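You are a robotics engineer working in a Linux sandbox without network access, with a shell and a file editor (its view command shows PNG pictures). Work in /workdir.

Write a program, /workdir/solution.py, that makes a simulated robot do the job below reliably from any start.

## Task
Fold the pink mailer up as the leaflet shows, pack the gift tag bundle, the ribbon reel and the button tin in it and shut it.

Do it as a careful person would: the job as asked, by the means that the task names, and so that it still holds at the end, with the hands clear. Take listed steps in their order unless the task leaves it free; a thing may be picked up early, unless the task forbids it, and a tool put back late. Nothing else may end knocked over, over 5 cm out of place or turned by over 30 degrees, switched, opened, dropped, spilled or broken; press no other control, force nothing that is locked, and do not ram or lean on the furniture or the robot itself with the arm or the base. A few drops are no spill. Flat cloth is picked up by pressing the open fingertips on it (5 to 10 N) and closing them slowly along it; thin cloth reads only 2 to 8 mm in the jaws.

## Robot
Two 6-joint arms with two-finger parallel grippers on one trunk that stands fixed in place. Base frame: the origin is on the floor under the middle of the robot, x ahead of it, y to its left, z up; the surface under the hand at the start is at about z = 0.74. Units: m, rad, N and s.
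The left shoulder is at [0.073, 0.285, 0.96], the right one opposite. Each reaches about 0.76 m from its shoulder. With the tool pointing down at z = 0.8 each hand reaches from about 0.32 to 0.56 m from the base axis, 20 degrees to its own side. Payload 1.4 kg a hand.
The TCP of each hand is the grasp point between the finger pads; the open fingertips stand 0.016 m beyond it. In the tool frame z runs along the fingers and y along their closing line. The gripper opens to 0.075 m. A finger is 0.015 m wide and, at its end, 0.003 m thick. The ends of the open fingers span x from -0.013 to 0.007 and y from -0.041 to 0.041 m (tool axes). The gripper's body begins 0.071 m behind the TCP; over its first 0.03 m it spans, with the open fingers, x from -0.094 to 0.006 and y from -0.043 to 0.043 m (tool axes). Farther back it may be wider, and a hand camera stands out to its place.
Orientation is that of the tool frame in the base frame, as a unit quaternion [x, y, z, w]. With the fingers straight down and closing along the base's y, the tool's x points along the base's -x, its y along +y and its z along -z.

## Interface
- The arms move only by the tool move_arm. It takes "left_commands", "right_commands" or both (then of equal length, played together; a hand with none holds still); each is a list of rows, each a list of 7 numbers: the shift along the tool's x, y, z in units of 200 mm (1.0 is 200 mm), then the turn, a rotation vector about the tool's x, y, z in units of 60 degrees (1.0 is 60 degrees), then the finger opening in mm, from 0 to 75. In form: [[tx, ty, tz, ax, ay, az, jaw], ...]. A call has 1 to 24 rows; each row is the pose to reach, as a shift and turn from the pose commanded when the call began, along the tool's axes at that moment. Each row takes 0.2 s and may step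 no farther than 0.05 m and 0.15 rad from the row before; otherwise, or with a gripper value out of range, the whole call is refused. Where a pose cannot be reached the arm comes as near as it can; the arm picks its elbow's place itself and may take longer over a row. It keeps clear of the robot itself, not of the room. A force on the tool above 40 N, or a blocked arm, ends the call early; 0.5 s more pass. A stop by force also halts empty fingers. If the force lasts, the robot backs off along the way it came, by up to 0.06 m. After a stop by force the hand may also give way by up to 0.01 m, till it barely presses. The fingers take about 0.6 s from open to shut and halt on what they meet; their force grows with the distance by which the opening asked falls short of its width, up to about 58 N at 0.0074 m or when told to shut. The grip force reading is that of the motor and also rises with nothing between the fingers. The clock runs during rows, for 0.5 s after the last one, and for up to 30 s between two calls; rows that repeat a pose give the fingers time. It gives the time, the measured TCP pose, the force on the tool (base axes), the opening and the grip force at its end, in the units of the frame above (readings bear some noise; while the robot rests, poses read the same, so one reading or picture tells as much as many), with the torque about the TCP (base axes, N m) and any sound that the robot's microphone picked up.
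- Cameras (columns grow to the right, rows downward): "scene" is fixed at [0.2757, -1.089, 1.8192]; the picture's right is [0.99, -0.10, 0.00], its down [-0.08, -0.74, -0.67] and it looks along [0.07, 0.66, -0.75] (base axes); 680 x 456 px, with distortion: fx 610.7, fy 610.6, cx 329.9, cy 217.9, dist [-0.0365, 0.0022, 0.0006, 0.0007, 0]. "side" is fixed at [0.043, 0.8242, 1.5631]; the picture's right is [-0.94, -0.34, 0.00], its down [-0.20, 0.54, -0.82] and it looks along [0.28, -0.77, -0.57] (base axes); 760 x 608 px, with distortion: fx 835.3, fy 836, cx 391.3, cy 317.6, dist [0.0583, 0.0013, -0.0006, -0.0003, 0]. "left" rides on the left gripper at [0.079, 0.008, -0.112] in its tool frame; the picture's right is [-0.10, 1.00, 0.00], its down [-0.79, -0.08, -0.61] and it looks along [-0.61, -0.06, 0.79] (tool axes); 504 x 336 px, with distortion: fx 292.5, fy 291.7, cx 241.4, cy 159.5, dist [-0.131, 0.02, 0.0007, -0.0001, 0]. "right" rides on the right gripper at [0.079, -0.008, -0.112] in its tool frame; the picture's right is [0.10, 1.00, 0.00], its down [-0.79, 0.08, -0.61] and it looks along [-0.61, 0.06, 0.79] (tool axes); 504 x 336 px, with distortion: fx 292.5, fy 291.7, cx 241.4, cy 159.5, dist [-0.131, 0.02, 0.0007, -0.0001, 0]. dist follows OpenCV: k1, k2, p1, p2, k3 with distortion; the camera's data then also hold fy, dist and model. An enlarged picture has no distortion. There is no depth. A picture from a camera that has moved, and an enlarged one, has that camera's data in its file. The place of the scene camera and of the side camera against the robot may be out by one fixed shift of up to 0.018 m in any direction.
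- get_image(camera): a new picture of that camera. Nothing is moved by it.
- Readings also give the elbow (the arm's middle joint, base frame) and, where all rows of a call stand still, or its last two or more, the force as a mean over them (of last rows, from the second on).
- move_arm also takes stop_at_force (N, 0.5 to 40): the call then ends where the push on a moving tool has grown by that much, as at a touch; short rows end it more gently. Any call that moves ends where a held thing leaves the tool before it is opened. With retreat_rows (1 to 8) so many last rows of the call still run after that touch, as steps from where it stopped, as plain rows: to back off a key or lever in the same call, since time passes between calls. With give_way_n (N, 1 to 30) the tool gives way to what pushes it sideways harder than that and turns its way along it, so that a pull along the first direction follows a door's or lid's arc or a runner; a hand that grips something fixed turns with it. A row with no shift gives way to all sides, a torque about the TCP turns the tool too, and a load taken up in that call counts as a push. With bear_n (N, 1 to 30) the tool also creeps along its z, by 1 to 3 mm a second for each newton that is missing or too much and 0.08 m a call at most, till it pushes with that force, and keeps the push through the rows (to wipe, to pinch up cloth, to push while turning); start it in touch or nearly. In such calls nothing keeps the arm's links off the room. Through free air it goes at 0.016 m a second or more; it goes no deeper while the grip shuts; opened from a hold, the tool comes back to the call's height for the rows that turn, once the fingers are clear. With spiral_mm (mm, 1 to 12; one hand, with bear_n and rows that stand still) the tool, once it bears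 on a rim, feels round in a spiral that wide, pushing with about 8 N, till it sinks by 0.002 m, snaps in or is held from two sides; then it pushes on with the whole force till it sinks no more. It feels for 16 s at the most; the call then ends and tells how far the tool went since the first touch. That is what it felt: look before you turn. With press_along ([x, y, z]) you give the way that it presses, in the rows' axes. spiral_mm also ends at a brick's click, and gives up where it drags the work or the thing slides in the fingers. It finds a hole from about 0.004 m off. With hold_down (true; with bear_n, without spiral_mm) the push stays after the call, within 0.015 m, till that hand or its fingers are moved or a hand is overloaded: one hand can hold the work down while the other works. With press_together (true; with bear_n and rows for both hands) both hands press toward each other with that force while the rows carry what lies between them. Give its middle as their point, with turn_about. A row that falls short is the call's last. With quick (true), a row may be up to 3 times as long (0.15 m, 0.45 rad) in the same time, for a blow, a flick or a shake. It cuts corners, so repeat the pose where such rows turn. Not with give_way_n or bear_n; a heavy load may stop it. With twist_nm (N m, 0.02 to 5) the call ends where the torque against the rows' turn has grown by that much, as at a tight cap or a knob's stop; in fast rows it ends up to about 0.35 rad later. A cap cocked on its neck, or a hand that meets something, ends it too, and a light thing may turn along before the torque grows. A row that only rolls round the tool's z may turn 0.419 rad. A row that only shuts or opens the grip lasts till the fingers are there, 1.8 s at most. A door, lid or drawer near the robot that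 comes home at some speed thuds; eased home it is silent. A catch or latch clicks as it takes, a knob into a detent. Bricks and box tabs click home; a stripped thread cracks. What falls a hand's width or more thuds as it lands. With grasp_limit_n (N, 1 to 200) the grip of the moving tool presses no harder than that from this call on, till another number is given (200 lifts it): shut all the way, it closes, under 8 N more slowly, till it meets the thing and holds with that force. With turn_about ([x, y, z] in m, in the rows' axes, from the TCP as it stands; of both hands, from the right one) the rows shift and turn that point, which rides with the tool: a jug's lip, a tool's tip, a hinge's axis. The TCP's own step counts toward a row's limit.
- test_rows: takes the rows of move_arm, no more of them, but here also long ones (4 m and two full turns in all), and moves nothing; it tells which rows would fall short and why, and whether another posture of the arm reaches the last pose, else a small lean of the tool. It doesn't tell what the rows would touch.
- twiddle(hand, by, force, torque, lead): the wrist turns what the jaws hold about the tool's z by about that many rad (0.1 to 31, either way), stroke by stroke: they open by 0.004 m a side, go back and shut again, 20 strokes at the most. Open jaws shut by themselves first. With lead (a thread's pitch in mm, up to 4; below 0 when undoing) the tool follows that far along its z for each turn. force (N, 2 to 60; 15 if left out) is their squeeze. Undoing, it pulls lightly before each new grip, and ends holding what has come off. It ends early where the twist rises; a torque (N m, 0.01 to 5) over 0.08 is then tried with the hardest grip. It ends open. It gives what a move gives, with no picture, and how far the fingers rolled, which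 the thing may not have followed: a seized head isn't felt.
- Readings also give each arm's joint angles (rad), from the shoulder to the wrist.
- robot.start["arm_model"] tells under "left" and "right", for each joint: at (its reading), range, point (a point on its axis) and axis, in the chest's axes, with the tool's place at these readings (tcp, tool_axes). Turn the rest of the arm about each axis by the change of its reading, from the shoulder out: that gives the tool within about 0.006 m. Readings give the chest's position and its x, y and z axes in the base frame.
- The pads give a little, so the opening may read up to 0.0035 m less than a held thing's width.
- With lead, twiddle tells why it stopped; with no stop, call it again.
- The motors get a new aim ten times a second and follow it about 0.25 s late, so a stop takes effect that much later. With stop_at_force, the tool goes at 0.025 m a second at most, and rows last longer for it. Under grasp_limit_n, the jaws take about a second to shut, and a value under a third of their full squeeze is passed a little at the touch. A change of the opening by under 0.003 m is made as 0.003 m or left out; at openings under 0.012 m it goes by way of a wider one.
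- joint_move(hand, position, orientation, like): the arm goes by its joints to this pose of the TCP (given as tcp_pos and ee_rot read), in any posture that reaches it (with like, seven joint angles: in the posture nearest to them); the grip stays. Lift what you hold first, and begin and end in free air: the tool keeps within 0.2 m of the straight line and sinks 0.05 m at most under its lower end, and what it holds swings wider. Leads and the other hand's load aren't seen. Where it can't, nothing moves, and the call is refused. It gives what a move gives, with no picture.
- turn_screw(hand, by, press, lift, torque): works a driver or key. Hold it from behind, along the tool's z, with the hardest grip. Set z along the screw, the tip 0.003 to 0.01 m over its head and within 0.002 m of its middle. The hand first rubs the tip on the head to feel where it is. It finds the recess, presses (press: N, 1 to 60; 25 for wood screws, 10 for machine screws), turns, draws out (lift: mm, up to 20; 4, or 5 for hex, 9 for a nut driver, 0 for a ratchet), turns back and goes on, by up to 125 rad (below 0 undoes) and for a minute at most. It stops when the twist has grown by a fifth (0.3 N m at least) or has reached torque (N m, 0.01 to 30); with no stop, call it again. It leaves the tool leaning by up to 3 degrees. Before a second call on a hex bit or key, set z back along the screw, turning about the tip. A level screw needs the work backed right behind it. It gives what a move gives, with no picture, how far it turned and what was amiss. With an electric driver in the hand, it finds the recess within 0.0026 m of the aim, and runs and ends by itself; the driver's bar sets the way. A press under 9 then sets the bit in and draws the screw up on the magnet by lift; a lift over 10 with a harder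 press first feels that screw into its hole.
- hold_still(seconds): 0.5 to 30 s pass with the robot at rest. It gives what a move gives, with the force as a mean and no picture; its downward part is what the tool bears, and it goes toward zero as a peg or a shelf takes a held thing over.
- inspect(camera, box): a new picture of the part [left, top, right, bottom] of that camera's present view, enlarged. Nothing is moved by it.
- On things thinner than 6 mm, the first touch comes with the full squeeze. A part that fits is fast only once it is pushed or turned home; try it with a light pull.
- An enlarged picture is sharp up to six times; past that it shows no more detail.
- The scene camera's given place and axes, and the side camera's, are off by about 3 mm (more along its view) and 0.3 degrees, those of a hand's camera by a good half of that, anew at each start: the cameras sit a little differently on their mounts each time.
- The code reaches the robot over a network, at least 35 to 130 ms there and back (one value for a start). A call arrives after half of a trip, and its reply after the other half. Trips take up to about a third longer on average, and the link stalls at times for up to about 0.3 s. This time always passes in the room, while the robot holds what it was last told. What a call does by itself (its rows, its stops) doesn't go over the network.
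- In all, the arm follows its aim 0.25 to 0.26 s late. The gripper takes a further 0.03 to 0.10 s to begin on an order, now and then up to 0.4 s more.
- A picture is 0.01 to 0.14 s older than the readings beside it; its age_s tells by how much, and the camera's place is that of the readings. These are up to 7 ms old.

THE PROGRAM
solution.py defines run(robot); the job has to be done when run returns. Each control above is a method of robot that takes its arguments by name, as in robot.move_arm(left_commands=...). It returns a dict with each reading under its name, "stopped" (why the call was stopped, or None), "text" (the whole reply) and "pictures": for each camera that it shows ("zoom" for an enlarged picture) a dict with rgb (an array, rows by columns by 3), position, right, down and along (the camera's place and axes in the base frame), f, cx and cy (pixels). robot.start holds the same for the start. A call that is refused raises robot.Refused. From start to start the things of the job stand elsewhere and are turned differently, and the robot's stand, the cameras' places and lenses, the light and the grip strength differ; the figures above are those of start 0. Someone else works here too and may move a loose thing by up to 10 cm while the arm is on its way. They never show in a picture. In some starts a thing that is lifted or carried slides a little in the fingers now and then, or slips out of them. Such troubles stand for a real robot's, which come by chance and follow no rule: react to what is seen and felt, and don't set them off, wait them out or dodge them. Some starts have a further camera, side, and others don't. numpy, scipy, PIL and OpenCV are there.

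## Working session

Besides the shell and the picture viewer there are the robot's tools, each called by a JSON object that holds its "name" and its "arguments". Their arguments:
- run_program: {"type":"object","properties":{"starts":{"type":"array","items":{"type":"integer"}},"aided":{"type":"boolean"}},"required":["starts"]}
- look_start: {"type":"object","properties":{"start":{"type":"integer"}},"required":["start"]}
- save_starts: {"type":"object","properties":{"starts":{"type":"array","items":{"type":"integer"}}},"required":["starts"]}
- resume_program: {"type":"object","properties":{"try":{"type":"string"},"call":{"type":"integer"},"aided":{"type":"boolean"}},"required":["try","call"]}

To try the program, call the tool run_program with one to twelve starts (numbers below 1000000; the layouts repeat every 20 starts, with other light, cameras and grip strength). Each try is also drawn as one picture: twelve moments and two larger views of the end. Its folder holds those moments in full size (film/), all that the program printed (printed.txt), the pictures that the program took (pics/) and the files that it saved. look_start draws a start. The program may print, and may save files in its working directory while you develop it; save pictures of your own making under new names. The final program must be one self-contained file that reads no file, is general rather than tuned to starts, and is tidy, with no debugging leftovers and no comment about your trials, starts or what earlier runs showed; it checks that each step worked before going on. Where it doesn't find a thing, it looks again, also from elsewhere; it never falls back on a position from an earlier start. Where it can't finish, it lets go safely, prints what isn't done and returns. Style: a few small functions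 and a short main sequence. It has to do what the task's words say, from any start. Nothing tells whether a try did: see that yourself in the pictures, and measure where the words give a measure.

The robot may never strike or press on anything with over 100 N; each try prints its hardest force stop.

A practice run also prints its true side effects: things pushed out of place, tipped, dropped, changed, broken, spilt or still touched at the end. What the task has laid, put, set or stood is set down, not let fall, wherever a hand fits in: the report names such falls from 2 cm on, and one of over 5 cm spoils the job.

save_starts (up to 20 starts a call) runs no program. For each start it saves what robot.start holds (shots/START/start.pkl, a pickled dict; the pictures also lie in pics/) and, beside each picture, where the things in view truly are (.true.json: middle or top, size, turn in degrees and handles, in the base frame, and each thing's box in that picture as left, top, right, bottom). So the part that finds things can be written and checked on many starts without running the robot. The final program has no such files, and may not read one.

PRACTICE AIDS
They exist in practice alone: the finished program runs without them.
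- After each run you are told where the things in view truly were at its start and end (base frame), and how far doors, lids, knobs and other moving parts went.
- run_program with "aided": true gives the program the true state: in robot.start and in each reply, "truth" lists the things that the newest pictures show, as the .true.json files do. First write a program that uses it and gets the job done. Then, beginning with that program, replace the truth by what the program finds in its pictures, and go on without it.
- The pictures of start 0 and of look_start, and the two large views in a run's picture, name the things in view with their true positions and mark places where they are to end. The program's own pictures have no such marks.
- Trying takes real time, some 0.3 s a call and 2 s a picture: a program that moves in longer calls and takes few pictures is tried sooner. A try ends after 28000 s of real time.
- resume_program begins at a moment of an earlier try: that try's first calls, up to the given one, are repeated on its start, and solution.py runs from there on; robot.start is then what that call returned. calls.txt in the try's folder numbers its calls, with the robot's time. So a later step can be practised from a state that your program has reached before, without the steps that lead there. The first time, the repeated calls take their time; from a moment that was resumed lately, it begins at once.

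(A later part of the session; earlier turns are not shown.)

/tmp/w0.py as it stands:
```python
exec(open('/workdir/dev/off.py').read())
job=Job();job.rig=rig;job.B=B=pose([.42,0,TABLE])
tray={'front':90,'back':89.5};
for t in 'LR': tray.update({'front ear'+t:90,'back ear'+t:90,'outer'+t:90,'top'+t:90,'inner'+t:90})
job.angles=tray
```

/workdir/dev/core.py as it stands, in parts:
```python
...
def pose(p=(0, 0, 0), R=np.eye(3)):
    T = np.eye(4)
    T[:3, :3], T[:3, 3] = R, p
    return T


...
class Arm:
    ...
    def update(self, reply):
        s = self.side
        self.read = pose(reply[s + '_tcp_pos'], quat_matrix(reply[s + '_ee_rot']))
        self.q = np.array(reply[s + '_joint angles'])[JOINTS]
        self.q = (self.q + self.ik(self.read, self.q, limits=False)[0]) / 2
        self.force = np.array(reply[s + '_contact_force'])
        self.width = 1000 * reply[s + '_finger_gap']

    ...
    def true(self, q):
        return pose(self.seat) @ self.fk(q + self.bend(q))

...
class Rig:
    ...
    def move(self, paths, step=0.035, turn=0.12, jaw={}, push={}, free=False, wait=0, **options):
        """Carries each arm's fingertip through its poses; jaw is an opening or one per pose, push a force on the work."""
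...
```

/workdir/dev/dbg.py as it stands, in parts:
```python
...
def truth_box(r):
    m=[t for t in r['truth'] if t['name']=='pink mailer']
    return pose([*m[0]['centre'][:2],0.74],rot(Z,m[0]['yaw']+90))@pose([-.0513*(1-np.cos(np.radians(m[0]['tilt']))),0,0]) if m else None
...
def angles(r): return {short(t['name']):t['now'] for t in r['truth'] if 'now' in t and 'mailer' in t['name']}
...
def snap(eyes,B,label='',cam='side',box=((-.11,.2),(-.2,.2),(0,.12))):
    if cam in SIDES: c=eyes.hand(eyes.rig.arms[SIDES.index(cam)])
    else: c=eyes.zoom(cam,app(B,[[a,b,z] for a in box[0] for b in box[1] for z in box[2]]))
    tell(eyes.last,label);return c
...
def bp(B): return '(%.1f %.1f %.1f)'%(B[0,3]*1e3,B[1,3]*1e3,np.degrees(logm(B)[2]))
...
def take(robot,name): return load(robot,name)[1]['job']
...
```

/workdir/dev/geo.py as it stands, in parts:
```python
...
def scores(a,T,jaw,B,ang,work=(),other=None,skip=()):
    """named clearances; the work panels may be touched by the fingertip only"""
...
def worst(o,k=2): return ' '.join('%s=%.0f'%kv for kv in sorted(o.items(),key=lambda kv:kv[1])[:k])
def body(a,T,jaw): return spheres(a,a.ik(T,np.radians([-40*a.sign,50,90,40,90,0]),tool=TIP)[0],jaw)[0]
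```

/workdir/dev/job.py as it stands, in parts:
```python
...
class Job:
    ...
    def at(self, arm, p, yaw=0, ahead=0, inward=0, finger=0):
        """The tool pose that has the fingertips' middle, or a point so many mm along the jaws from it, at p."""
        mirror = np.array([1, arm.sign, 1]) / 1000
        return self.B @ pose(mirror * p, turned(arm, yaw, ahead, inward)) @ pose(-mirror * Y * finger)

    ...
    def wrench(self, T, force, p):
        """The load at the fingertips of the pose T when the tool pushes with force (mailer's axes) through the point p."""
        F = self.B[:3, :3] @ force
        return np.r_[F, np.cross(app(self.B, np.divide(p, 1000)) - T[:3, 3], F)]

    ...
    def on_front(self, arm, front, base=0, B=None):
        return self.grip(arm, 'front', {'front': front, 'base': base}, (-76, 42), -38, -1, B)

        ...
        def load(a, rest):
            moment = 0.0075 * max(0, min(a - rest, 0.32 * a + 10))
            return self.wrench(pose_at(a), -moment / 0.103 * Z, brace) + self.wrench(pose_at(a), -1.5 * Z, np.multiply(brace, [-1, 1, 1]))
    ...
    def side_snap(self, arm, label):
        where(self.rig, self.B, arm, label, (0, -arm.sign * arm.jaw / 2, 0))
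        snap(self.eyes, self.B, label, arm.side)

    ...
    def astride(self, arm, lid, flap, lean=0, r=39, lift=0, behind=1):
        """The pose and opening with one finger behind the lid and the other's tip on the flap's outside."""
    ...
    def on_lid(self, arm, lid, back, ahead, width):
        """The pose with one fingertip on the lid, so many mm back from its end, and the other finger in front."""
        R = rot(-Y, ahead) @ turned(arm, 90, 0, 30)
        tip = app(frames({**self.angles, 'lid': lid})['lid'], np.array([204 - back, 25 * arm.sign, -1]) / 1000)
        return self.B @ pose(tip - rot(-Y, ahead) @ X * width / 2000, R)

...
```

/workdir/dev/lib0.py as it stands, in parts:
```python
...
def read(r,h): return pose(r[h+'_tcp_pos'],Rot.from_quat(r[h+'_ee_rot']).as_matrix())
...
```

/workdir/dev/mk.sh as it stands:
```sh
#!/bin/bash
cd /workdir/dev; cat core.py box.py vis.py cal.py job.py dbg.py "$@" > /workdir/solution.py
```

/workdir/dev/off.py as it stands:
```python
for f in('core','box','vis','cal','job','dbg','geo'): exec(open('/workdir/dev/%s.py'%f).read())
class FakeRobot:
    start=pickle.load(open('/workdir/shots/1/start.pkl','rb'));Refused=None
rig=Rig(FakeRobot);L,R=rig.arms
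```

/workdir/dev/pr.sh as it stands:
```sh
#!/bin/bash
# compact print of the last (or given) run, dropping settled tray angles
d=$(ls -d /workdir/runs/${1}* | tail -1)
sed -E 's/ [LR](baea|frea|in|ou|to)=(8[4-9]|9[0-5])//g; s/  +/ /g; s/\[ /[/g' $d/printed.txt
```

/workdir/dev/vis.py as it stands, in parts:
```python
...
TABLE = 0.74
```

```bash
cd /workdir; cat dev/vis.py dev/geo.py; ls runs | tail -8; ls runs/058_start13 runs/058_start13/pics; sed -n '/def fold_flap/,$p' runs/058_start13/solution.py | grep -v "^$" | head -60
```

```text
def within(outline, p):
    """Which of the points p lie inside a polygon."""
    a = np.array(outline) / 1000
    b = np.roll(a, -1, 0)
    y = p[:, 1:2]
    x = a[:, 0] + (y - a[:, 1]) * (b[:, 0] - a[:, 0]) / (b[:, 1] - a[:, 1] + 1e-12)
    return (((a[:, 1] > y) != (b[:, 1] > y)) & (p[:, :1] < x)).sum(1) % 2 == 1


def rim(outline, step=0.004):
    """Points along a polygon and their outward normals."""
    corners = np.array(outline) / 1000
    P, N = [], []
    for a, b in zip(corners, np.roll(corners, -1, 0)):
        n = int(np.linalg.norm(b - a) / step)
        P += [a + (b - a) * (i + 0.5) / n for i in range(n)]
        N += [unit([(b - a)[1], (a - b)[0]])] * n if n else []
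    P, N = np.array(P), np.array(N)
    N[within(outline, P + 1e-4 * N)] *= -1
    return np.c_[P, 0 * P[:, 0]], np.c_[N, 0 * N[:, 0]]


def make_rims():
    """Per panel: rim points, their normals, and which of them lie on a crease."""
    rims = {}
    for name, panel in PANELS.items():
        P, N = rim(panel[3])
        crease = np.any([within(other[3], P + 0.0005 * N) for other in PANELS.values()], 0)
        rims[name] = P, N, crease
    return rims


RIMS = make_rims()


def hangs_on(name, hinge):
    return name is not None and (name == hinge or hangs_on(PANELS[name][0], hinge))


def first_hit(eye, P, F):
    """How far along the rays from eye to P (1 at P) the nearest panel lies."""
    best = np.full(len(P), np.inf)
    for name, T in F.items():
        e, p = app(inv(T), eye), app(inv(T), P)
        t = (e[2] - CARD / 2) / (e[2] - p[:, 2] + 1e-12)
        hit = (t > 0) & within(PANELS[name][3], e + t[:, None] * (p - e))
        best[hit] = np.minimum(best[hit], t[hit])
    return best


def edges_seen(eye, B, angles):
    """The card's edges that show from eye: panel, place, normal, and whether more card lies behind them."""
    F = {name: B @ T for name, T in frames(angles).items()}
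    parts = []
    for name, T in F.items():
        P, N, crease = RIMS[name]
        e = app(inv(T), eye)
        P = P + Z * CARD * (e[2] > 0)
        square = np.abs(e[2] - P[:, 2]) > 0.12 * np.linalg.norm(e - P, axis=1)
        parts.append((np.full(len(P), name, object), app(T, P), N @ T[:3, :3].T, np.cross(Z, N) @ T[:3, :3].T, crease, square))
    names, P, N, along, crease, square = (np.concatenate(x) for x in zip(*parts))
    far = np.linalg.norm(P - eye, axis=1)
    across = np.cross(along, P - eye)
    shown = (first_hit(eye, P - 0.002 * N, F) - 1) * far > -0.004
    N = across * (np.sign((across * N).sum(1)) / np.linalg.norm(across, axis=1))[:, None]
    beyond = first_hit(eye, P + 0.004 * N, F)
    backed = np.isfinite(beyond)
    keep = square & shown & ~(backed & (crease | ((beyond - 1) * far < 0.008)))
    return names[keep], P[keep], N[keep], backed[keep]


def redness(rgb):
    f = cv2.GaussianBlur(rgb.astype(np.float32), (0, 0), 0.7)
    return f[..., 0] - f[..., 1]


def pink(rgb):
    """Where a picture shows the mailer's colour."""
    r, g, b = np.moveaxis(cv2.GaussianBlur(rgb.astype(np.float32), (0, 0), 1.0), -1, 0)
    return (r - g > 0.12 * r + 4) & (r - g < 0.5 * r) & (b - g > -0.3 * (r - g)) & (b < r)


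def carried(cam, T):
    """The camera after the rigid motion T."""
    return {**cam, 'position': app(T, cam['position']), **{k: T[:3, :3] @ cam[k] for k in ('right', 'down', 'along')}}


def ahead(cam, P):
    V = P - cam['position']
    return V @ cam['along'] > 0.6 * np.linalg.norm(V, axis=-1)


def sample(image, u):
    u = u.astype(np.float32)
    return cv2.remap(image, u[..., 0], u[..., 1], cv2.INTER_LINEAR, borderValue=np.nan)


def match_edges(cam, B, angles, reach):
    """Looks across each expected edge for the real one. Per edge point: its panel, its place,
    the direction across it, the shift found (m), whether one was found, and the size of a pixel there."""
    names, P, N, backed = edges_seen(cam['position'], B, angles)
    H, W = cam['red'].shape
    keep = ahead(cam, P) & (np.abs(project(cam, P) - [W / 2, H / 2]) < [W / 2 - 3, H / 2 - 3]).all(1)
    if keep.sum() < 5:
        return None
    names, P, N, backed = names[keep], P[keep], N[keep], backed[keep]
    pixel = np.maximum((P - cam['position']) @ cam['along'] / cam['f'], 0.0004)
    s = np.arange(-reach - 0.004, reach + 0.004, 0.0003)
    profile = sample(cam['red'], project(cam, P[:, None] + N[:, None] * s[:, None]))
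    k = int(np.clip(np.median(pixel) * 1.5 / 0.0003, 2, 8))
    inner, outer, s = profile[:, :-2 * k], profile[:, 2 * k:], s[k:-k]
    step = np.nan_to_num(np.where(backed[:, None], np.abs(inner - outer), inner - outer) / (np.maximum(inner, outer).clip(0) + 12))
    best = np.argmax(step * (1 - 0.5 * (s / (reach + 0.001)) ** 2).clip(0) * (np.nan_to_num(inner) > 0.3 * cam['level']), 1)
    near = (np.abs(np.arange(len(s)) - best[:, None]) <= k) * np.nan_to_num(np.abs(inner - outer)) ** 3
    found = step[np.arange(len(P)), best] > np.where(backed, 0.12, 0.25)
    return names, P, N, near @ s / (near.sum(1) + 1e-9), found, pixel


def fit_mailer(cams, B, angles, loose, slack=(0.01, 0.1), reaches=(0.012, 0.008, 0.005, 0.003, 0.002)):
    """Fits the mailer's place and its loose hinges {name: doubt in degrees} to the pictures. Each camera may be off by
    its 'doubt'. Gives the place, the angles, the cameras' corrections and information, and the share of each panel's edge found."""
    hinges = list(loose)
    m = 3 + len(hinges)
    sigma = np.r_[slack[0], slack[0], slack[1], np.radians([loose[h] for h in hinges]),
                  np.concatenate([np.repeat(c['doubt'], 3) for c in cams])]
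    x = np.zeros(len(sigma))

    def state():
        return (nudge(np.r_[x[:2], 0, 0, 0, x[2]], B[:3, 3]) @ B,
                {**angles, **{h: angles.get(h, 0) + np.degrees(d) for h, d in zip(hinges, x[3:])}},
                [nudge(x[m + 6 * i:m + 6 * i + 6], c['pivot']) for i, c in enumerate(cams)])
    for reach in reaches:
        place, now, shifts = state()
        F, rows = frames(now), []
        for i, (cam, shift) in enumerate(zip(cams, shifts)):
            seen = match_edges(carried(cam, shift), place, now, reach)
            if seen is None:
                continue
            names, P, N, d, found, pixel = seen
            J = np.zeros((len(P), len(x)))
            J[:, :2], J[:, 2] = N[:, :2], np.cross(P - place[:3, 3], N)[:, 2]
            for j, h in enumerate(hinges):
                T, (_, at, out, _) = place @ F[h], PANELS[h]
                moved = np.isin(names, [n for n in PANELS if hangs_on(n, h)])
                J[:, 3 + j] = moved * (np.cross(P - app(T, np.r_[at, 1.5] / 1000), N) @ T[:3, :3] @ np.cross([*out, 0], Z))
            J[:, m + 6 * i:m + 6 * i + 6] = -np.c_[N, np.cross(P - app(shift, cam['pivot']), N)]
            rows.append((names, J, d + J @ x, found, pixel))
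        if not rows:
            return B, angles, shifts, np.diag(sigma ** -2), {}
        names, J, d, found, pixel = (np.concatenate(r) for r in zip(*rows))
        scale = np.maximum(reach / 4, 0.0003 + 0.5 * pixel)
        for _ in range(6):
            w = found / (1 + ((d - J @ x) / scale) ** 2) ** 2 / (2 * scale) ** 2
            info = J.T @ (J * w[:, None]) + np.diag(sigma ** -2)
            x = np.linalg.solve(info, J.T @ (w * d))
    good = found & (np.abs(d - J @ x) < 2 * scale)
    return (*state(), info, {n: (good[names == n].sum(), (names == n).sum()) for n in set(names)})


def table_map(cam, image, xs, ys, z):
    """The picture laid out on a level plane: rows run along x, columns along y; NaN where it isn't seen."""
    P = np.stack([*np.meshgrid(xs, ys, indexing='ij'), np.full((len(xs), len(ys)), z)], -1)
    return sample(image.astype(np.float32), np.where(ahead(cam, P)[..., None], project(cam, P), -9))


def find_blank(cams, near=None):
    """The flat blank's rough place, by its colour and outline."""
    cell, n = 0.004, 70
    centre, span, turns = ((0.42, 0, 0), (0.3, 0.4), np.arange(-180, 180, 4)) if near is None else (
        near[:3, 3], (0.13, 0.13), np.degrees(logm(near)[2]) + np.arange(-40, 41, 2))
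    xs, ys = (c + np.arange(-s - n * cell, s + n * cell, cell) for c, s in zip(centre, span))
    score = 0
    for cam in cams:
        mask = np.where(pink(cam['rgb']), 1, np.where(cam['rgb'].max(2) < 55, -0.15, -0.6))
        score = score + np.nan_to_num(table_map(cam, mask, xs, ys, TABLE + CARD))
    best = (-np.inf,)
    for turn in turns:
        shape = np.zeros((2 * n + 1, 2 * n + 1), np.float32)
        for panel in PANELS.values():
            p = np.array(panel[3]) / 1000 / cell @ rot(Z, turn)[:2, :2].T + n
            cv2.fillPoly(shape, [np.int32(p[:, ::-1] * 16)], 1, shift=4)
        shape = 1.6 * shape - 0.6 * cv2.dilate(shape, np.ones((9, 9)))
        _, value, _, (j, i) = cv2.minMaxLoc(cv2.matchTemplate(score.astype(np.float32), shape, cv2.TM_CCORR))
        best = max(best, (value / shape.clip(0).sum(), xs[i + n], ys[j + n], turn))
    return pose([best[1], best[2], TABLE], rot(Z, best[3])), best[0]


def prepared(cam, doubt, pivot):
    cam = {**cam, **{k: np.array(cam[k], float) for k in ('position', 'right', 'down', 'along')}}
    red, mask = redness(cam['rgb']), pink(cam['rgb'])
    return {**cam, 'red': red, 'level': np.median(red[mask]) if mask.any() else 40, 'doubt': doubt, 'pivot': pivot}


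TABLE = 0.74
def line(a,b,r,n): return [[*(np.array(a,float)+(np.array(b,float)-a)*s),r] for s in np.linspace(0,1,n)]
def tool_spheres(jaw,sign):
    S=[]
    for s in(1,-1):
        for z in(1.5,5,9,14,20,27,35,44,54,64,73):
            r=np.interp(z,[0,28,55,75],[3,6.5,15,22])/2;back=np.interp(z,[0,28,55,66,73],[-7.5,-31,-55,-70,-98]);y=s*(jaw/2+r)
            S+=line([6-r,y,-z],[back+r,y,-z],r,int((6-back)/(2.2*r))+2)
    nf=len(S)
    for x in(-82,-57,-31,-6):
        for y in(-30,0,30): S.append([x,y,-95,13])
    S+=line([-44,0,-125],[-44,0,-195],29,4)+[[-84,0,-118,15]]+line([-10,0,-144],[80,8*sign,-144],6,8)+[[88,8*sign,-142,17]]
    return np.array(S)/1000,nf
def spheres(a,q,jaw):
    T,P,A=a.chain(q);T=T@TIP;S,nf=tool_spheres(jaw,a.sign);S[:,:3]=app(T,S[:,:3])
    W=app(T,[-.044,0,-.184]);out=A[4]*np.sign(A[4]@(P[4]-W))
    f=unit(P[2]-P[3])
    E=line(W+out*.045,W+out*.075,0.03,2)+line(P[3]-A[3]*.012,P[3]+A[3]*.012,.034,2)+line(P[3]+f*.04,P[2],.035,7)
    lab=['finger']*nf+['rail']*12+['cyl']*5+['cam']*9+['j5']*2+['j4']*2+['fore']*7
    return np.vstack([S,E]),lab
def clearance(S1,S2):
    D=np.linalg.norm(S1[:,None,:3]-S2[None,:,:3],axis=2)-S1[:,None,3]-S2[None,:,3]
    i,j=np.unravel_index(D.argmin(),D.shape);return D[i,j],i,j
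def panel_dist(S,B,ang):
    out={}
    for n,F in frames(ang).items():
        p=app(inv(B@F),S[:,:3])*1000;poly=np.array(PANELS[n][3],np.float32)
        d=np.array([max(0,-cv2.pointPolygonTest(poly,(float(a),float(b)),True)) for a,b in p[:,:2]])
        out[n]=np.hypot(d,p[:,2]-1.5)-1.5-S[:,3]*1000
    return out
def check(rig,B,poses,ang={},label='',near=12):
    """poses {arm:(T,jaw)}"""
    SS={};s=label
    for a,(T,jaw) in poses.items():
        q,e=a.ik(T,np.radians([-40*a.sign,50,90,40,90,0]),tool=TIP);S,lab=spheres(a,q,jaw);SS[a]=S
        s+=' | %s'%a.side[0].upper()
        if e[0]>.001 or e[1]>.02: s+=' UNREACH(%.0fmm %.0fdeg)'%(e[0]*1e3,np.degrees(e[1]))
        m=np.degrees(np.minimum(q-a.range[:,0],a.range[:,1]-q));
        if m.min()<18: s+=' J%d:%.0f'%(m.argmin()+1,m.min())
        h=(S[:,2]-S[:,3]-.74)*1000;h[:lab.index('rail')//2][:8]=99;k=[i for i in range(len(S)) if lab[i]!='finger'];i=k[h[k].argmin()]
        if h[i]<30: s+=' table:%s %.0f'%(lab[i],h[i])
        d=(np.hypot(np.maximum(S[:,0]-.15,0),np.maximum(np.abs(S[:,2]-.895)-.025,0))-S[:,3])*1000
        if d.min()<35: s+=' slab:%s %.0f'%(lab[d.argmin()],d.min())
        for n,d in panel_dist(S,B,ang).items():
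            i=d.argmin()
            if d[i]<near: s+=' %s:%s@%.0f %.0f'%(n,lab[i],-1000*app(inv(T),S[i,:3])[2],d[i])
    if len(SS)==2:
        d,i,j=clearance(*SS.values());s+=' || arms %.0f %s/%s'%(d*1000,lab[i],lab[j])
    print(s)
def margin(a,T):
    """least joint margin in degrees (negative: beyond), ignoring limits in IK"""
    q0,_=a.ik(T,np.radians([-40*a.sign,50,90,40,90,0]),tool=TIP)
    q,e=a.ik(T,q0,limits=False,tool=TIP)
    if e[0]>.002 or e[1]>.03: return -99
    return np.degrees(np.minimum(q-a.range[:,0],a.range[:,1]-q)).min()
def poly_dist(poly,p):
    a=np.array(poly,float);b=np.roll(a,-1,0);d=b-a
    t=(((p[:,None]-a)*d).sum(2)/(d*d).sum(1).clip(1e-9)).clip(0,1)
    D=np.linalg.norm(p[:,None]-a-t[...,None]*d,axis=2).min(1)
    return np.where(within(poly,p/1000),0,D)
def panel_dist(S,B,ang):
    out={}
    for n,F in frames(ang).items():
        p=app(inv(B@F),S[:,:3])*1000
        out[n]=np.hypot(poly_dist(PANELS[n][3],p[:,:2]),p[:,2]-1.5)-1.5-S[:,3]*1000
    return out
FOOT=.61
def scores(a,T,jaw,B,ang,work=(),other=None,skip=()):
    """named clearances; the work panels may be touched by the fingertip only"""
    q,e=a.ik(T,np.radians([-40*a.sign,50,90,40,90,0]),tool=TIP)
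    if e[0]>.001 or e[1]>.02: return {'ik':-50-np.degrees(e[1])}
    S,lab=spheres(a,q,jaw);lab=np.array(lab);depth=-1000*app(inv(T),S[:,:3])[:,2]
    m=np.degrees(np.minimum(q-a.range[:,0],a.range[:,1]-q));o={'J%d'%(m.argmin()+1):m.min()*1.5-8}
    body=lab!='finger'
    o['table']=((S[:,2]-S[:,3]-.74)*1000)[body].min()-20
    o['slab']=((np.hypot(np.maximum(S[:,0]-.15,0),np.maximum(np.abs(S[:,2]-.895)-.025,0))-S[:,3])*1000).min()-30
    o['leaf']=(((FOOT-S[:,0])*.883+(S[:,2]-.74)*.47-S[:,3])*1000).min()-10
    for n,d in panel_dist(S,B,ang).items():
        if n in skip: continue
        if n in work: d=np.where(depth>12,d+12*(1-depth/60).clip(0),99)
        o[n+':'+lab[d.argmin()]]=d.min()
    if other is not None:
        d,i,j=clearance(S,other);o['arm:'+lab[i]]=d*1000-22
    return o
def worst(o,k=2): return ' '.join('%s=%.0f'%kv for kv in sorted(o.items(),key=lambda kv:kv[1])[:k])
def body(a,T,jaw): return spheres(a,a.ik(T,np.radians([-40*a.sign,50,90,40,90,0]),tool=TIP)[0],jaw)[0]
052_start13
053_start13
054_start13
055_start13
056_start13
057_start13
058_start13
059_start13
runs/058_start13:
calls.txt
film
film.png
pics
printed.txt
solution.py

runs/058_start13/pics:
371_right.json
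371_right.png
373_right.json
373_right.png
376_right.json
376_right.png
378_right.json
378_right.png
380_right.json
380_right.png
382_right.json
382_right.png
384_right.json
384_right.png
386_right.json
386_right.png
387_zoom.json
387_zoom.png
    def fold_flap(self, arm):
        rig, rest = self.rig, self.angles['flap']
        self.follow()
        lid = self.angles.get('lid', 0)
        T, w = self.astride(arm, lid, rest, lift=12, behind=6)
        rig.move({arm: [pose(Z * 0.04) @ T, T]}, jaw={arm: w + 4}, step=0.02)
        angles = np.arange(rest, 175, 10)
        give = np.interp(angles, (rest, rest + 10, 90, 110), (0, 4, 4, 0))
        path, widths = zip(*[self.astride(arm, lid + g, a, lift=np.interp(a, (60, 110), (4, 1)), behind=np.interp(a, (90, 120), (6, 1))) for a, g in zip(angles, give)])
        forces = [-Z * np.interp(a, (rest, 95, 120, 175), (1, 4, 3.5, 0)) for a in angles]
        for k in (slice(0, 3), slice(3, 5), slice(5, 8), slice(8, 99)):
            self.stroke(arm, list(path[k]), forces[k], step=0.006, jaw={arm: widths[k]}); self.side_snap(arm, 'flap %d' % angles[k][-1])
        rig.move({arm: self.astride(arm, lid, 178)[0]}, jaw={arm: 0}, wait=3); self.side_snap(arm, 'flat')
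    def on_lid(self, arm, lid, back, ahead, width):
        """The pose with one fingertip on the lid, so many mm back from its end, and the other finger in front."""
        R = rot(-Y, ahead) @ turned(arm, 90, 0, 30)
        tip = app(frames({**self.angles, 'lid': lid})['lid'], np.array([204 - back, 25 * arm.sign, -1]) / 1000)
        return self.B @ pose(tip - rot(-Y, ahead) @ X * width / 2000, R)
    def shut(self, arm):
        rig = self.rig
        F = [self.B @ frames({**self.angles, 'lid': a})['lid'] for a in np.linspace(0, 50, 7)]
        path = [T @ inv(F[0]) @ arm.tip() for T in F[1:]]
        rig.move({arm: path}, push={arm: [self.wrench(T, -2.5 * Z, (-51, 25 * arm.sign, 0)) for T in path]}, step=0.012); self.side_snap(arm, 'lid 50')
        keys = np.array([(62, 27, 50, 13), (72, 27, 42, 24), (74, 27, 24, 48), (83, 27, 15, 54), (92, 27, 10, 54)])
        for k in keys:
            rig.move({arm: self.on_lid(arm, *k)}, jaw={arm: [k[3]]}, push={arm: -2.5 * Z}, step=0.006); self.side_snap(arm, 'lid %d' % k[0])
        rig.move({arm: arm.goal}, push={arm: -10 * Z}, wait=5); self.side_snap(arm, 'pressed')
        rig.move({arm: [pose([0, 0, z]) @ arm.goal for z in (0, 0.015, 0.09)]}, step=0.01); self.side_snap(arm, 'free')
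from scipy.optimize import least_squares
def hand(p,yaw=0,lean=0,toward=0):
    """box-frame tip pose (mm). yaw: turn about the vertical; then the tool leans so it points 'toward' (deg azimuth) by lean."""
    d=rot(Z,toward)@X
    return pose(np.array(p,float)/1000,rot(np.cross(d,Z),lean)@rot(Z,yaw)@DOWN)
def truth_box(r):
    m=[t for t in r['truth'] if t['name']=='pink mailer']
    return pose([*m[0]['centre'][:2],0.74],rot(Z,m[0]['yaw']+90))@pose([-.0513*(1-np.cos(np.radians(m[0]['tilt']))),0,0]) if m else None
def short(n): return ''.join(w[0].upper() if w in('left','right') else w[:2] for w in n.split()[2:] if w not in('wall',))
def angles(r): return {short(t['name']):t['now'] for t in r['truth'] if 'now' in t and 'mailer' in t['name']}
T0=[]
def tell(r,label):
    s=''
    if 'truth' in r:
        m=[t for t in r['truth'] if t['name']=='pink mailer']
        if m: s='box %s tilt %s z %.0f '%(bp(truth_box(r)),m[0]['tilt'],m[0]['centre'][2]*1e3-740)
        s+=' '.join('%s=%.0f'%kv for kv in sorted(angles(r).items()) if abs(kv[1])>0.6)
    print('[%s]'%label,s)
def snap(eyes,B,label='',cam='side',box=((-.11,.2),(-.2,.2),(0,.12))):
    if cam in SIDES: c=eyes.hand(eyes.rig.arms[SIDES.index(cam)])
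    else: c=eyes.zoom(cam,app(B,[[a,b,z] for a in box[0] for b in box[1] for z in box[2]]))
    tell(eyes.last,label);return c
def where(rig,B,a,label='',at=(0,0,0)):
    print('  ',label,a.side[0],'tip',(app(inv(B)@a.tip(),np.array(at)/1000)*1000).round(1),'err',(B[:3,:3].T@(a.tip()-a.goal)[:3,3]*1000).round(1),'F',(B[:3,:3].T@a.force).round(1),'w%.1f'%a.width)
import os,copy
class Count:
    def __init__(s,robot,n=0): s.r=robot;s.n=n;s.start=robot.start;s.Refused=robot.Refused
    def __getattr__(s,k):
        f=getattr(s.r,k)
        def g(**kw):
            s.n+=1;return f(**kw)
        return g
```

```bash
cd /workdir; dev/pr.sh 058; tail -12 runs/058_start13/calls.txt | cut -c1-200; python3 - <<'E'
import json,glob
f=sorted(glob.glob('shots/13/pics/*.true.json'))[0]
d=json.load(open(f))
for t in (d if isinstance(d,list) else d.get('things',d)): print(json.dumps(t)[:420])
E
```

```text
 lid 50 r tip [-5.1 -24.2 100.4] err [-3.4 0. -2.8] F [1.1 0.2 5.2] w5.7
[lid 50] box (436.0 -3.0 1.0) tilt 0 z 1 Lliwi=96 Rliwi=93 ba=92 fr=90 li=48 tufl=172
 lid 62 r tip [-13.7 -23.9 88.1] err [4.6 1. 6.2] F [2.7 -0.1 6.4] w13.4
[lid 62] box (436.0 -3.0 1.0) tilt 0 z 1 Lliwi=96 Rliwi=93 ba=92 fr=90 li=52 tufl=161
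 lid 72 r tip [-31.2 -23.4 65.3] err [2.2 1.5 0.8] F [-1.2 0.1 1.4] w22.4
[lid 72] box (434.0 -2.0 0.0) tilt 0 z 1 Lliwi=96 Rliwi=93 ba=92 fr=90 li=69 tufl=144
 lid 74 r tip [-49.8 -22.4 61.5] err [10.1 2.1 3.6] F [-2.9 -2. 2.9] w47.7
[lid 74] box (432.0 -3.0 0.0) tilt 0 z 1 Lliwi=96 Rliwi=93 ba=92 fr=90 li=68 tufl=104
 lid 83 r tip [-61.8 -22.4 57.7] err [9.3 2.2 5.5] F [-5.2 -3.4 3.2] w53.9
[lid 83] box (428.0 -3.0 -1.0) tilt 0 z 1 Lliwi=96 Rliwi=93 ba=92 fr=90 li=76 tufl=103
 lid 92 r tip [-67.1 -22.8 50.9] err [6.2 2.1 5. ] F [-5.4 -3.4 4.2] w53.7
[lid 92] box (427.0 -3.0 -1.0) tilt 0 z 1 Lliwi=96 Rliwi=93 ba=91 fr=90 li=87 tufl=103
 pressed r tip [-72.3 -25.9 45.8] err [1.1 -0.8 -0.7] F [-1.1 -0.4 11. ] w53.9
[pressed] box (425.0 -5.0 -1.0) tilt 0 z 1 Lliwi=96 Rliwi=93 ba=92 fr=89 li=92 tufl=103
 free r tip [-73.5 -26. 133.9] err [-0. -1.2 -2.8] F [-0.5 -0.3 -4.2] w53.7
[free] box (418.0 -6.0 -2.0) tilt 0 z 1 Lliwi=96 Rliwi=93 ba=91 fr=89 li=52 tufl=104
[] box (418.0 -6.0 -2.0) tilt 0 z 1 Lliwi=96 Rliwi=93 ba=91 fr=89 li=52 tufl=104
316 527.0 s get_image
317 528.2 s move_arm
318 528.4 s get_image
319 529.5 s move_arm
320 529.6 s get_image
321 530.7 s move_arm
322 530.9 s get_image
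323 533.0 s move_arm
324 533.1 s get_image
325 536.2 s move_arm
326 536.3 s get_image
327 536.5 s inspect
{"name": "pink mailer", "centre": [0.382, 0.0, 0.741], "size": [0.186, 0.103, 0.003], "yaw": -118.0, "tilt": 0, "foot_top_z": [0.74, 0.743], "box": [98, 20, 266, 152]}
{"name": "gift tag bundle", "centre": [0.508, 0.306, 0.748], "size": [0.067, 0.037, 0.016], "yaw": 60.0, "tilt": 0, "foot_top_z": [0.74, 0.756], "box": [384, 149, 434, 188]}
{"name": "pink mailer inside", "top": [0.386, -0.002, 0.743], "size": [0.142, 0.076], "yaw": -118.0}
{"name": "ribbon reel", "centre": [0.377, -0.276, 0.748], "size": [0.05, 0.05, 0.016], "yaw": -35.0, "tilt": 0, "foot_top_z": [0.74, 0.756], "box": [-31, 90, 11, 129]}
{"name": "button tin", "centre": [0.462, -0.257, 0.748], "size": [0.048, 0.048, 0.016], "yaw": 83.0, "tilt": 0, "foot_top_z": [0.74, 0.756], "box": [10, 141, 45, 172]}
{"name": "pink mailer front wall", "centre": [0.314, 0.037, 0.741], "moves": "turns", "axis": [0.47, 0.88, 0.0], "pivot": [0.337, 0.024, 0.741], "now": 0.0, "shut_open": [90.0, 0.0], "box": [111, -28, 286, 90]}
{"name": "pink mailer left front ear", "centre": [0.368, 0.135, 0.741], "handles": [[0.38, 0.148, 0.741]], "moves": "turns", "axis": [0.88, -0.47, 0.0], "pivot": [0.356, 0.116, 0.741], "now": -0.0, "shut_open": [90.0, 0.0], "box": [264, 49, 314, 100]}
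{"name": "pink mailer right inner wall", "centre": [0.297, -0.158, 0.741], "handles": [[0.289, -0.174, 0.741]], "moves": "turns", "axis": [-0.88, 0.47, 0.0], "pivot": [0.31, -0.135, 0.741], "now": 0.0, "shut_open": [90.0, 0.0], "box": [9, -10, 63, 86]}
{"name": "pink mailer right back ear", "centre": [0.397, -0.135, 0.741], "handles": [[0.385, -0.149, 0.741]], "moves": "turns", "axis": [-0.88, 0.47, 0.0], "pivot": [0.409, -0.117, 0.741], "now": 0.0, "shut_open": [90.0, 0.0], "box": [64, 91, 101, 133]}
{"name": "pink mailer right wall top", "centre": [0.311, -0.132, 0.741], "moves": "turns", "axis": [-0.88, 0.47, 0.0], "pivot": [0.313, -0.129, 0.741], "now": 0.0, "shut_open": [90.0, 0.0], "box": [54, 7, 66, 85]}
{"name": "pink mailer left outer wall", "centre": [0.439, 0.105, 0.741], "moves": "turns", "axis": [0.88, -0.47, 0.0], "pivot": [0.427, 0.082, 0.741], "now": -0.0, "shut_open": [90.0, 0.0], "box": [232, 88, 307, 166]}
{"name": "pink mailer right lid wing", "centre": [0.471, -0.163, 0.741], "handles": [[0.472, -0.183, 0.741]], "moves": "turns", "axis": [-0.88, 0.47, 0.0], "pivot": [0.478, -0.145, 0.741], "now": 0.0, "shut_open": [90.0, 0.0], "box": [69, 135, 101, 180]}
{"name": "pink mailer right outer wall", "centre": [0.325, -0.106, 0.741], "moves": "turns", "axis": [-0.88, 0.47, 0.0], "pivot": [0.338, -0.082, 0.741], "now": -0.0, "shut_open": [90.0, 0.0], "box": [57, 2, 113, 103]}
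{"name": "pink mailer left wall top", "centre": [0.453, 0.132, 0.741], "moves": "turns", "axis": [0.88, -0.47, 0.0], "pivot": [0.452, 0.128, 0.741], "now": -0.0, "shut_open": [90.0, 0.0], "box": [268, 107, 309, 165]}
{"name": "pink mailer right front ear", "centre": [0.262, -0.063, 0.741], "handles": [[0.257, -0.08, 0.741]], "moves": "turns", "axis": [-0.88, 0.47, 0.0], "pivot": [0.27, -0.042, 0.741], "now": -0.0, "shut_open": [90.0, 0.0], "box": [72, -30, 125, 26]}
{"name": "pink mailer left inner wall", "centre": [0.467, 0.157, 0.741], "handles": [[0.476, 0.173, 0.741]], "moves": "turns", "axis": [0.88, -0.47, 0.0], "pivot": [0.455, 0.134, 0.741], "now": 0.0, "shut_open": [90.0, 0.0], "box": [272, 109, 341, 175]}
```

View /workdir/runs/058_start13/film.png

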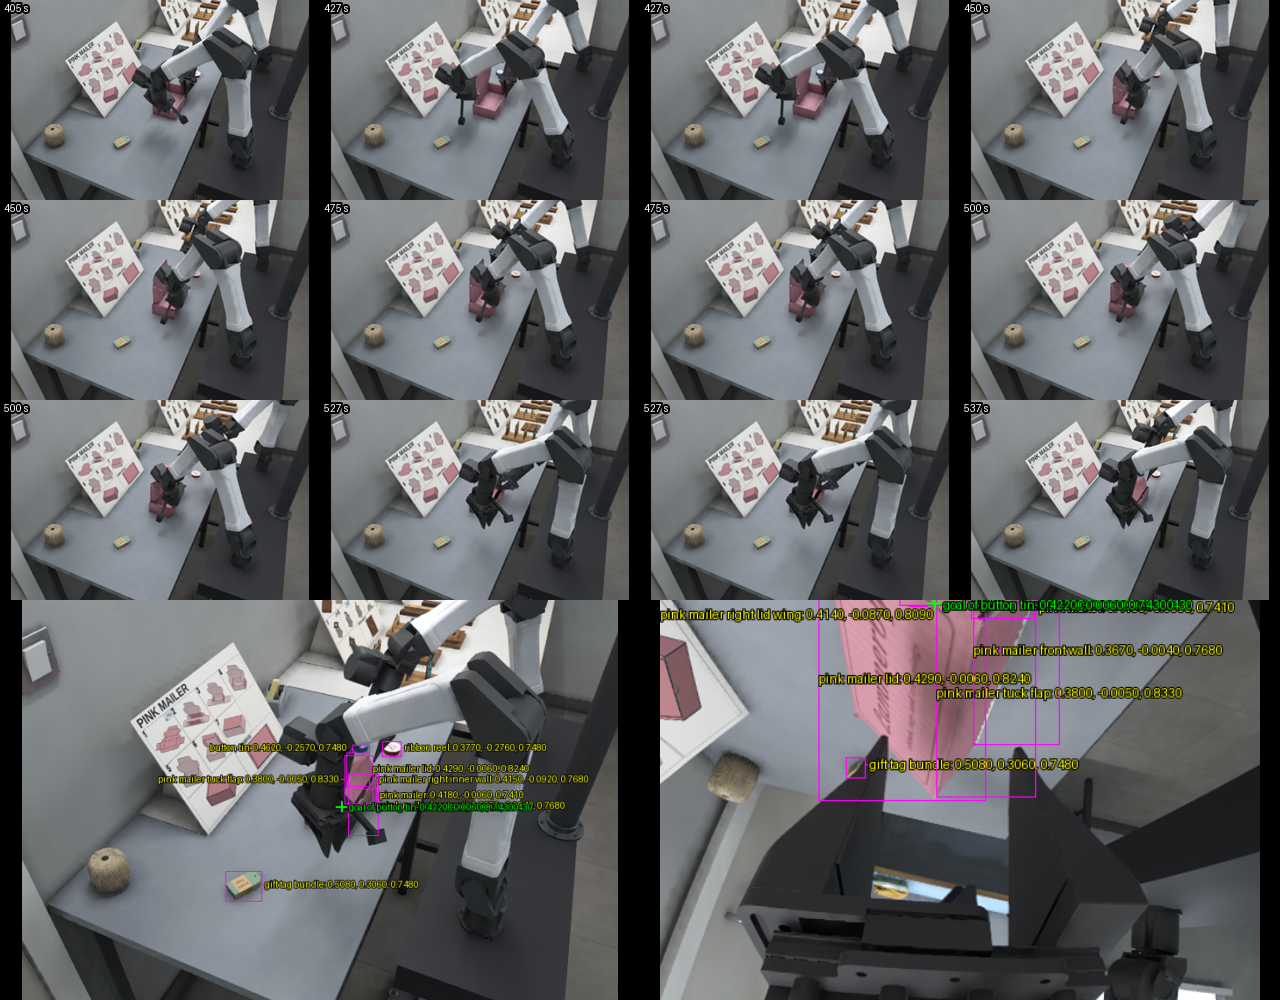

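```bash
cd /workdir; dev/pr.sh 059; dev/pr.sh 057 | tail -32
```

```text
 around r tip [54.4 -38.7 169.9] err [-2.6 1.3 -6.2] F [13.2 3.7 2.7] w26.0
 shut r tip [57.6 -39.4 171.1] err [0.7 0.6 -5. ] F [1.8 1.4 -0.3] w2.2
 bent r tip [63.7 -40.9 155.2] err [1.1 -0.9 1.4] F [-0.6 1.1 4.3] w2.2
[bent] box (436.0 -2.0 0.0) tilt 0 z 1 Lliwi=96 Rliwi=94 ba=87 fr=90 li=-8 tufl=88
 rest r tip [-20.6 -86.6 199.9] err [1.2 2.7 5. ] F [3.6 4.8 -0.5] w22.0
[rest] box (437.0 -2.0 0.0) tilt 1 z 2 Lliwi=96 Rliwi=94 ba=90 fr=90 li=2 tufl=48
 flap r tip [7.6 -26.5 137.4] err [-7.3 -1.7 0.4] F [-0.3 -0.4 7.2] w35.0
[flap] box (437.0 -2.0 0.0) tilt 0 z 1 Lliwi=96 Rliwi=93 ba=91 fr=90 li=6 tufl=120
CHECKPOINT a9 call 301
 alone r tip [9.3 -24.6 133. ] err [-6.7 -1.5 -4. ] F [-0.2 0. 6.8] w35.0
[alone] box (437.0 -2.0 0.0) tilt 0 z 1 Lliwi=96 Rliwi=93 ba=91 fr=90 li=6 tufl=123
 lid 25 r tip [-21.9 -31.5 111.4] err [-11. -6.4 -8.7] F [4.6 2. 1.7] w32.3
[lid 25] box (416.0 -10.0 -1.0) tilt 0 z 1 Lliwi=96 Rliwi=93 ba=92 fr=90 li=18 tufl=141
 lid 45 r tip [-37.3 -30.5 87.4] err [-8.1 -5.2 -7.1] F [-0.8 -1.2 5.6] w32.3
[lid 45] box (417.0 -10.0 -1.0) tilt 0 z 1 Lliwi=96 Rliwi=93 ba=92 fr=90 li=39 tufl=140
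 lid 62 r tip [-31.5 -27.5 75.3] err [5. -2.8 6.9] F [1. -1. 8.7] w32.6
[lid 62] box (418.0 -9.0 0.0) tilt 0 z 1 Lliwi=96 Rliwi=93 ba=91 fr=90 li=42 tufl=140
 lid 70 r tip [-30.3 -24.8 67.5] err [7.1 -0. 11.8] F [1.2 -0.9 8.7] w36.3
[lid 70] box (418.0 -8.0 -1.0) tilt 0 z 1 Lliwi=96 Rliwi=93 ba=92 fr=90 li=43 tufl=134
 lid 76 r tip [-44.7 -21.2 60. ] err [17. 3.1 10.3] F [-2.1 -0.6 1.7] w56.1
[lid 76] box (409.0 -7.0 -1.0) tilt 0 z 1 Lliwi=96 Rliwi=93 ba=91 fr=90 li=32 tufl=84
 lid 84 r tip [-48.3 -20. 66.3] err [22.3 4. 19.3] F [-6.1 -4.5 8.7] w59.4
[lid 84] box (407.0 -6.0 0.0) tilt 1 z 2 Lliwi=96 Rliwi=93 ba=91 fr=90 li=27 tufl=84
 lid 92 r tip [-41.1 -19.3 68.5] err [31.3 4.6 26.8] F [-6.2 -3. 10.4] w59.4
[lid 92] box (407.4 -6.0 0.0) tilt 9 z 9 Lliwi=96 Rliwi=93 ba=91 fr=90 li=32 tufl=84
 pressed r tip [-39.4 -19.6 65.2] err [33.1 4.5 23.4] F [-1.6 -2.4 17.5] w59.8
[pressed] box (407.3 -6.0 0.0) tilt 15 z 14 Lliwi=96 Rliwi=93 ba=91 fr=90 li=39 tufl=84
 free r tip [-71.2 -31.1 131.4] err [2.1 -6.1 -4.1] F [0.3 -0.4 -5.2] w59.2
[free] box (386.0 -15.0 0.0) tilt 0 z 2 Lliwi=96 Rliwi=93 ba=91 fr=90 li=17 tufl=73
[] box (385.0 -15.0 -1.0) tilt 0 z 2 Lliwi=96 Rliwi=93 ba=91 fr=90 li=17 tufl=73
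 rest r tip [-21.8 -86.1 199.1] err [0. 3.1 4.2] F [3.8 4. -0.5] w22.0
[rest] box (436.0 -2.0 0.0) tilt 0 z 2 Lliwi=96 Rliwi=94 ba=90 fr=90 li=2 tufl=49
 flap 74 r tip [11.8 -25.4 166.8] err [-1.7 -0.5 -2.1] F [11.1 4. 4.5] w44.0
[flap 74] box (436.0 -2.0 0.0) tilt 0 z 1 Lliwi=96 Rliwi=94 ba=91 fr=90 li=8 tufl=67
 flap 94 r tip [9.2 -25.8 153.3] err [-3. -0.8 -1.6] F [-10.4 -4.6 3. ] w47.1
[flap 94] box (436.0 -2.0 0.0) tilt 0 z 1 Lliwi=96 Rliwi=94 ba=91 fr=90 li=9 tufl=90
 flap 124 r tip [11. -27.5 140.7] err [-11.3 -2.6 4. ] F [-3.7 -0.4 7.8] w36.3
[flap 124] box (436.0 -2.0 0.0) tilt 0 z 1 Lliwi=96 Rliwi=93 ba=91 fr=90 li=12 tufl=117
STOP stopped in row 5 (right hand): the held thing left the tool; the commanded pose is now the measured one
 flap 174 r tip [48.1 -25.8 127. ] err [-0.4 -0.8 11.1] F [-11.9 -3.8 2.3] w8.4
[flap 174] box (436.0 -2.0 0.0) tilt 0 z 1 Lliwi=96 Rliwi=93 ba=90 fr=90 tufl=169
 flat r tip [53.5 -24.9 127.1] err [-1.3 0.1 11.9] F [-13.9 -6.2 2.7] w5.7
[flat] box (436.0 -2.0 0.0) tilt 0 z 1 Lliwi=96 Rliwi=93 ba=89 fr=90 tufl=172
CHECKPOINT a9 call 310
[] box (437.0 -2.0 0.0) tilt 1 z 2 Lliwi=96 Rliwi=93 ba=89 fr=90 li=1 tufl=172
 lid 50 r tip [-4.8 -23.8 100.8] err [-3.2 0.4 -2.5] F [0.1 -0. 5.7] w5.7
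[lid 50] box (435.0 -3.0 1.0) tilt 0 z 1 Lliwi=96 Rliwi=93 ba=92 fr=90 li=48 tufl=172
 lid 60 r tip [-12.7 -24. 89.5] err [4.4 0.9 5.4] F [2.6 0.9 5.3] w13.2
[lid 60] box (436.0 -3.0 1.0) tilt 0 z 1 Lliwi=96 Rliwi=93 ba=92 fr=90 li=51 tufl=161
 lid 70 r tip [-28. -23.5 71.6] err [4. 1.4 3.6] F [-1.6 -3.6 2.7] w22.2
[lid 70] box (436.0 -4.0 1.0) tilt 0 z 1 Lliwi=96 Rliwi=93 ba=92 fr=90 li=63 tufl=144
 lid 70 r tip [-50.6 -23.5 71. ] err [5.3 1.3 2.5] F [-0.5 1.2 -1.9] w36.1
[lid 70] box (424.0 -3.0 -2.0) tilt 0 z 1 Lliwi=96 Rliwi=93 ba=92 fr=90 li=65 tufl=116
 lid 80 r tip [-64. -23.9 61.2] err [2.5 1. 2.2] F [-4.3 -2.7 3.3] w39.2
[lid 80] box (422.0 -4.0 -2.0) tilt 0 z 1 Lliwi=96 Rliwi=93 ba=92 fr=90 li=74 tufl=103
 lid 90 r tip [-64.2 -23.6 59.4] err [5.6 1.2 11. ] F [-7.2 -4.3 9.3] w38.9
[lid 90] box (422.0 -4.0 -2.0) tilt 0 z 1 Lliwi=96 Rliwi=93 ba=91 fr=90 li=80 tufl=103
 pressed r tip [-66.7 -22.7 57.7] err [3.2 2.3 9.2] F [-1.4 -2.9 22.4] w38.7
[pressed] box (422.0 -4.0 -2.0) tilt 0 z 1 Lliwi=96 Rliwi=93 ba=91 fr=90 li=80 tufl=103
 free r tip [-69.1 -27.5 137.7] err [0.8 -2.5 -1.1] F [0.5 -0.8 -4.2] w38.1
[free] box (411.0 -5.0 -6.0) tilt 0 z 1 Lliwi=96 Rliwi=93 ba=91 fr=90 li=46 tufl=104
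[] box (411.0 -5.0 -6.0) tilt 0 z 1 Lliwi=96 Rliwi=93 ba=91 fr=90 li=46 tufl=104
```

```bash
cd /workdir; cat > /tmp/w1.py <<'E'
exec(open('/tmp/w0.py').read())
job.B=B=pose([.437,0,TABLE]);job.angles.update(wingL=95,wingR=95)
H=job.on_front(L,90)
for a in (6,15,25,30,35,40):
    T,w=job.astride(R,a,120,max(0,a-42),34,1,0)
    ang={**job.angles,'lid':a,'flap':120}
    print(a,round(w),worst(scores(L,H,3,B,ang,skip=('front','front earL','innerL','topL','outerL'),other=body(R,T,w)),3))
E
python3 /tmp/w1.py
```

```text
6 32 wingL:rail=8 flap:rail=12 arm:j5=14
15 32 wingL:rail=-3 flap:rail=4 arm:j5=12
25 32 wingL:rail=-5 flap:rail=-3 arm:finger=1
30 32 wingL:rail=-4 flap:rail=-4 arm:finger=-2
35 32 flap:rail=-6 wingL:rail=-5 arm:finger=-4
40 32 flap:rail=-9 arm:finger=-7 wingL:rail=-5
```

```bash
cd /workdir; cat > /tmp/w1.py <<'E'
exec(open('/tmp/w0.py').read())
import itertools
job.B=B=pose([.437,0,TABLE]);job.angles.update(wingL=95,wingR=95)
S=[]
for a in (6,25,42,55,62):
    T,w=job.astride(R,a,120,max(0,a-42),34,1,0)
    S.append((a,body(R,T,w),{**job.angles,'lid':a,'flap':120}))
    print(a,worst(scores(R,T,w,B,S[-1][2],skip=('lid','flap')),3))
res=[]
for v,yaw,ah,inw in itertools.product((-15,),(-60,-30,0,30,60,90),(15,30,45),(35,50,65)):
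    H=job.at(L,(-59,v,22),yaw,ah,inw)
    o={}
    for a,b,ang in S:
        for k,x in scores(L,H,0,B,ang,work=('front',),other=b).items(): o[k+'@%d'%a]=x
    res.append((min(o.values()),v,yaw,ah,inw,worst(o,3)))
for r in sorted(res,reverse=True)[:10]: print(r[1:])
E
python3 /tmp/w1.py
```

```text
6 wingR:finger=38 J4=57 back:finger=81
25 wingR:finger=38 front:finger=71 back:finger=81
42 wingR:finger=38 front:finger=44 J3=56
55 front:finger=24 wingR:finger=36 J3=52
62 front:finger=15 wingR:finger=35 innerR:finger=49
(-15, -60, 45, 35, 'topL:finger@6=-11 topL:finger@25=-11 topL:finger@42=-11')
(-15, -30, 45, 35, 'flap:finger@55=-12 flap:finger@42=-9 lid:finger@55=-8')
(-15, -30, 45, 50, 'wingL:rail@62=-12 flap:finger@55=-12 wingL:rail@55=-11')
(-15, -60, 45, 50, 'innerL:finger@6=-12 innerL:finger@25=-12 innerL:finger@42=-12')
(-15, -60, 30, 35, 'outerL:finger@6=-12 outerL:finger@25=-12 outerL:finger@42=-12')
(-15, -30, 30, 35, 'flap:rail@42=-12 lid:finger@55=-11 lid:finger@62=-11')
(-15, 0, 15, 65, 'lid:rail@42=-13 wingL:cyl@62=-13 flap:rail@42=-13')
(-15, -30, 30, 50, 'flap:rail@62=-14 topL:rail@6=-13 topL:rail@25=-13')
(-15, -30, 30, 65, 'outerL:rail@6=-14 outerL:rail@25=-14 outerL:rail@42=-14')
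(-15, -30, 45, 65, 'wingL:rail@25=-14 outerL:rail@6=-14 outerL:rail@25=-14')
```

```bash
cd /workdir; sed -i 's/itertools.product((-15,),(-60,-30,0,30,60,90),(15,30,45),(35,50,65))/itertools.product((0,),(-90,-75,90,120,150),(15,30,45,60),(10,25,40,55))/' /tmp/w1.py; python3 /tmp/w1.py | tail -10
```

```text
(0, -75, 45, 25, 'arm:rail@62=1 outerL:finger@6=6 outerL:finger@25=6')
(0, -75, 45, 40, 'front:finger@6=-10 front:finger@25=-10 front:finger@42=-10')
(0, -75, 30, 40, 'front:finger@6=-11 front:finger@25=-11 front:finger@42=-11')
(0, -75, 30, 25, 'arm:cam@62=-11 arm:cam@55=-7 front:finger@6=-0')
(0, -75, 60, 25, 'slab@6=-14 slab@25=-14 slab@42=-14')
(0, 120, 30, 55, 'arm:rail@62=-16 arm:rail@55=-7 arm:rail@42=12')
(0, -90, 45, 40, 'table@6=-18 table@25=-18 table@42=-18')
(0, 120, 45, 40, 'slab@6=-18 slab@25=-18 slab@42=-18')
(0, 120, 45, 25, 'slab@6=-20 slab@25=-20 slab@42=-20')
(0, -75, 15, 40, 'arm:cam@42=-22 arm:cam@55=-21 arm:cam@62=-17')
```

```bash
cd /workdir; cat > dev/h3.py <<'E'
def track(job,R,label):
    job.side_snap(R,label);job.B=job.gauge@truth_box(job.eyes.last)
def run(robot):
    job=take(robot,'a9');rig=job.rig;L,R=rig.arms;self=job;arm=R
    job.side_snap(R,'alone');job.gauge=pose((job.B-truth_box(job.eyes.last))[:3,3]);print(bp(job.B))
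    for lids in ((12, 18,), (26, 34,), (42, 50), (56, 62), (70,)):
        path, widths = zip(*[self.astride(arm, a, 124, max(0, a - 46), 36, 1, 0) for a in lids])
        rig.move({arm: list(path)}, jaw={arm: widths}, push={arm: [self.wrench(T, -2.5 * Z, (-51, -25, 0)) for T in path]}, step=0.01); track(job,R,'lid %d' % lids[-1])
    keys = np.array([(76, 33, 24, 56), (84, 33, 15, 60), (92, 33, 10, 60)])
    for k in keys:
        rig.move({arm: self.on_lid(arm, *k)}, jaw={arm: [k[3]]}, push={arm: -4 * Z}, step=0.006); track(job,R,'lid %d' % k[0])
    rig.move({arm: arm.goal}, push={arm: -12 * Z}, wait=5); self.side_snap(arm, 'pressed')
    rig.move({arm: [pose([0, 0, z]) @ arm.goal for z in (0, 0.015, 0.09)]}, step=0.01); self.side_snap(arm, 'free')
    snap(job.eyes,job.B,'','side',((-.07,.07),(-.13,.13),(0,.2)))
E
dev/mk.sh h3.py
```

```text
(no output)
```

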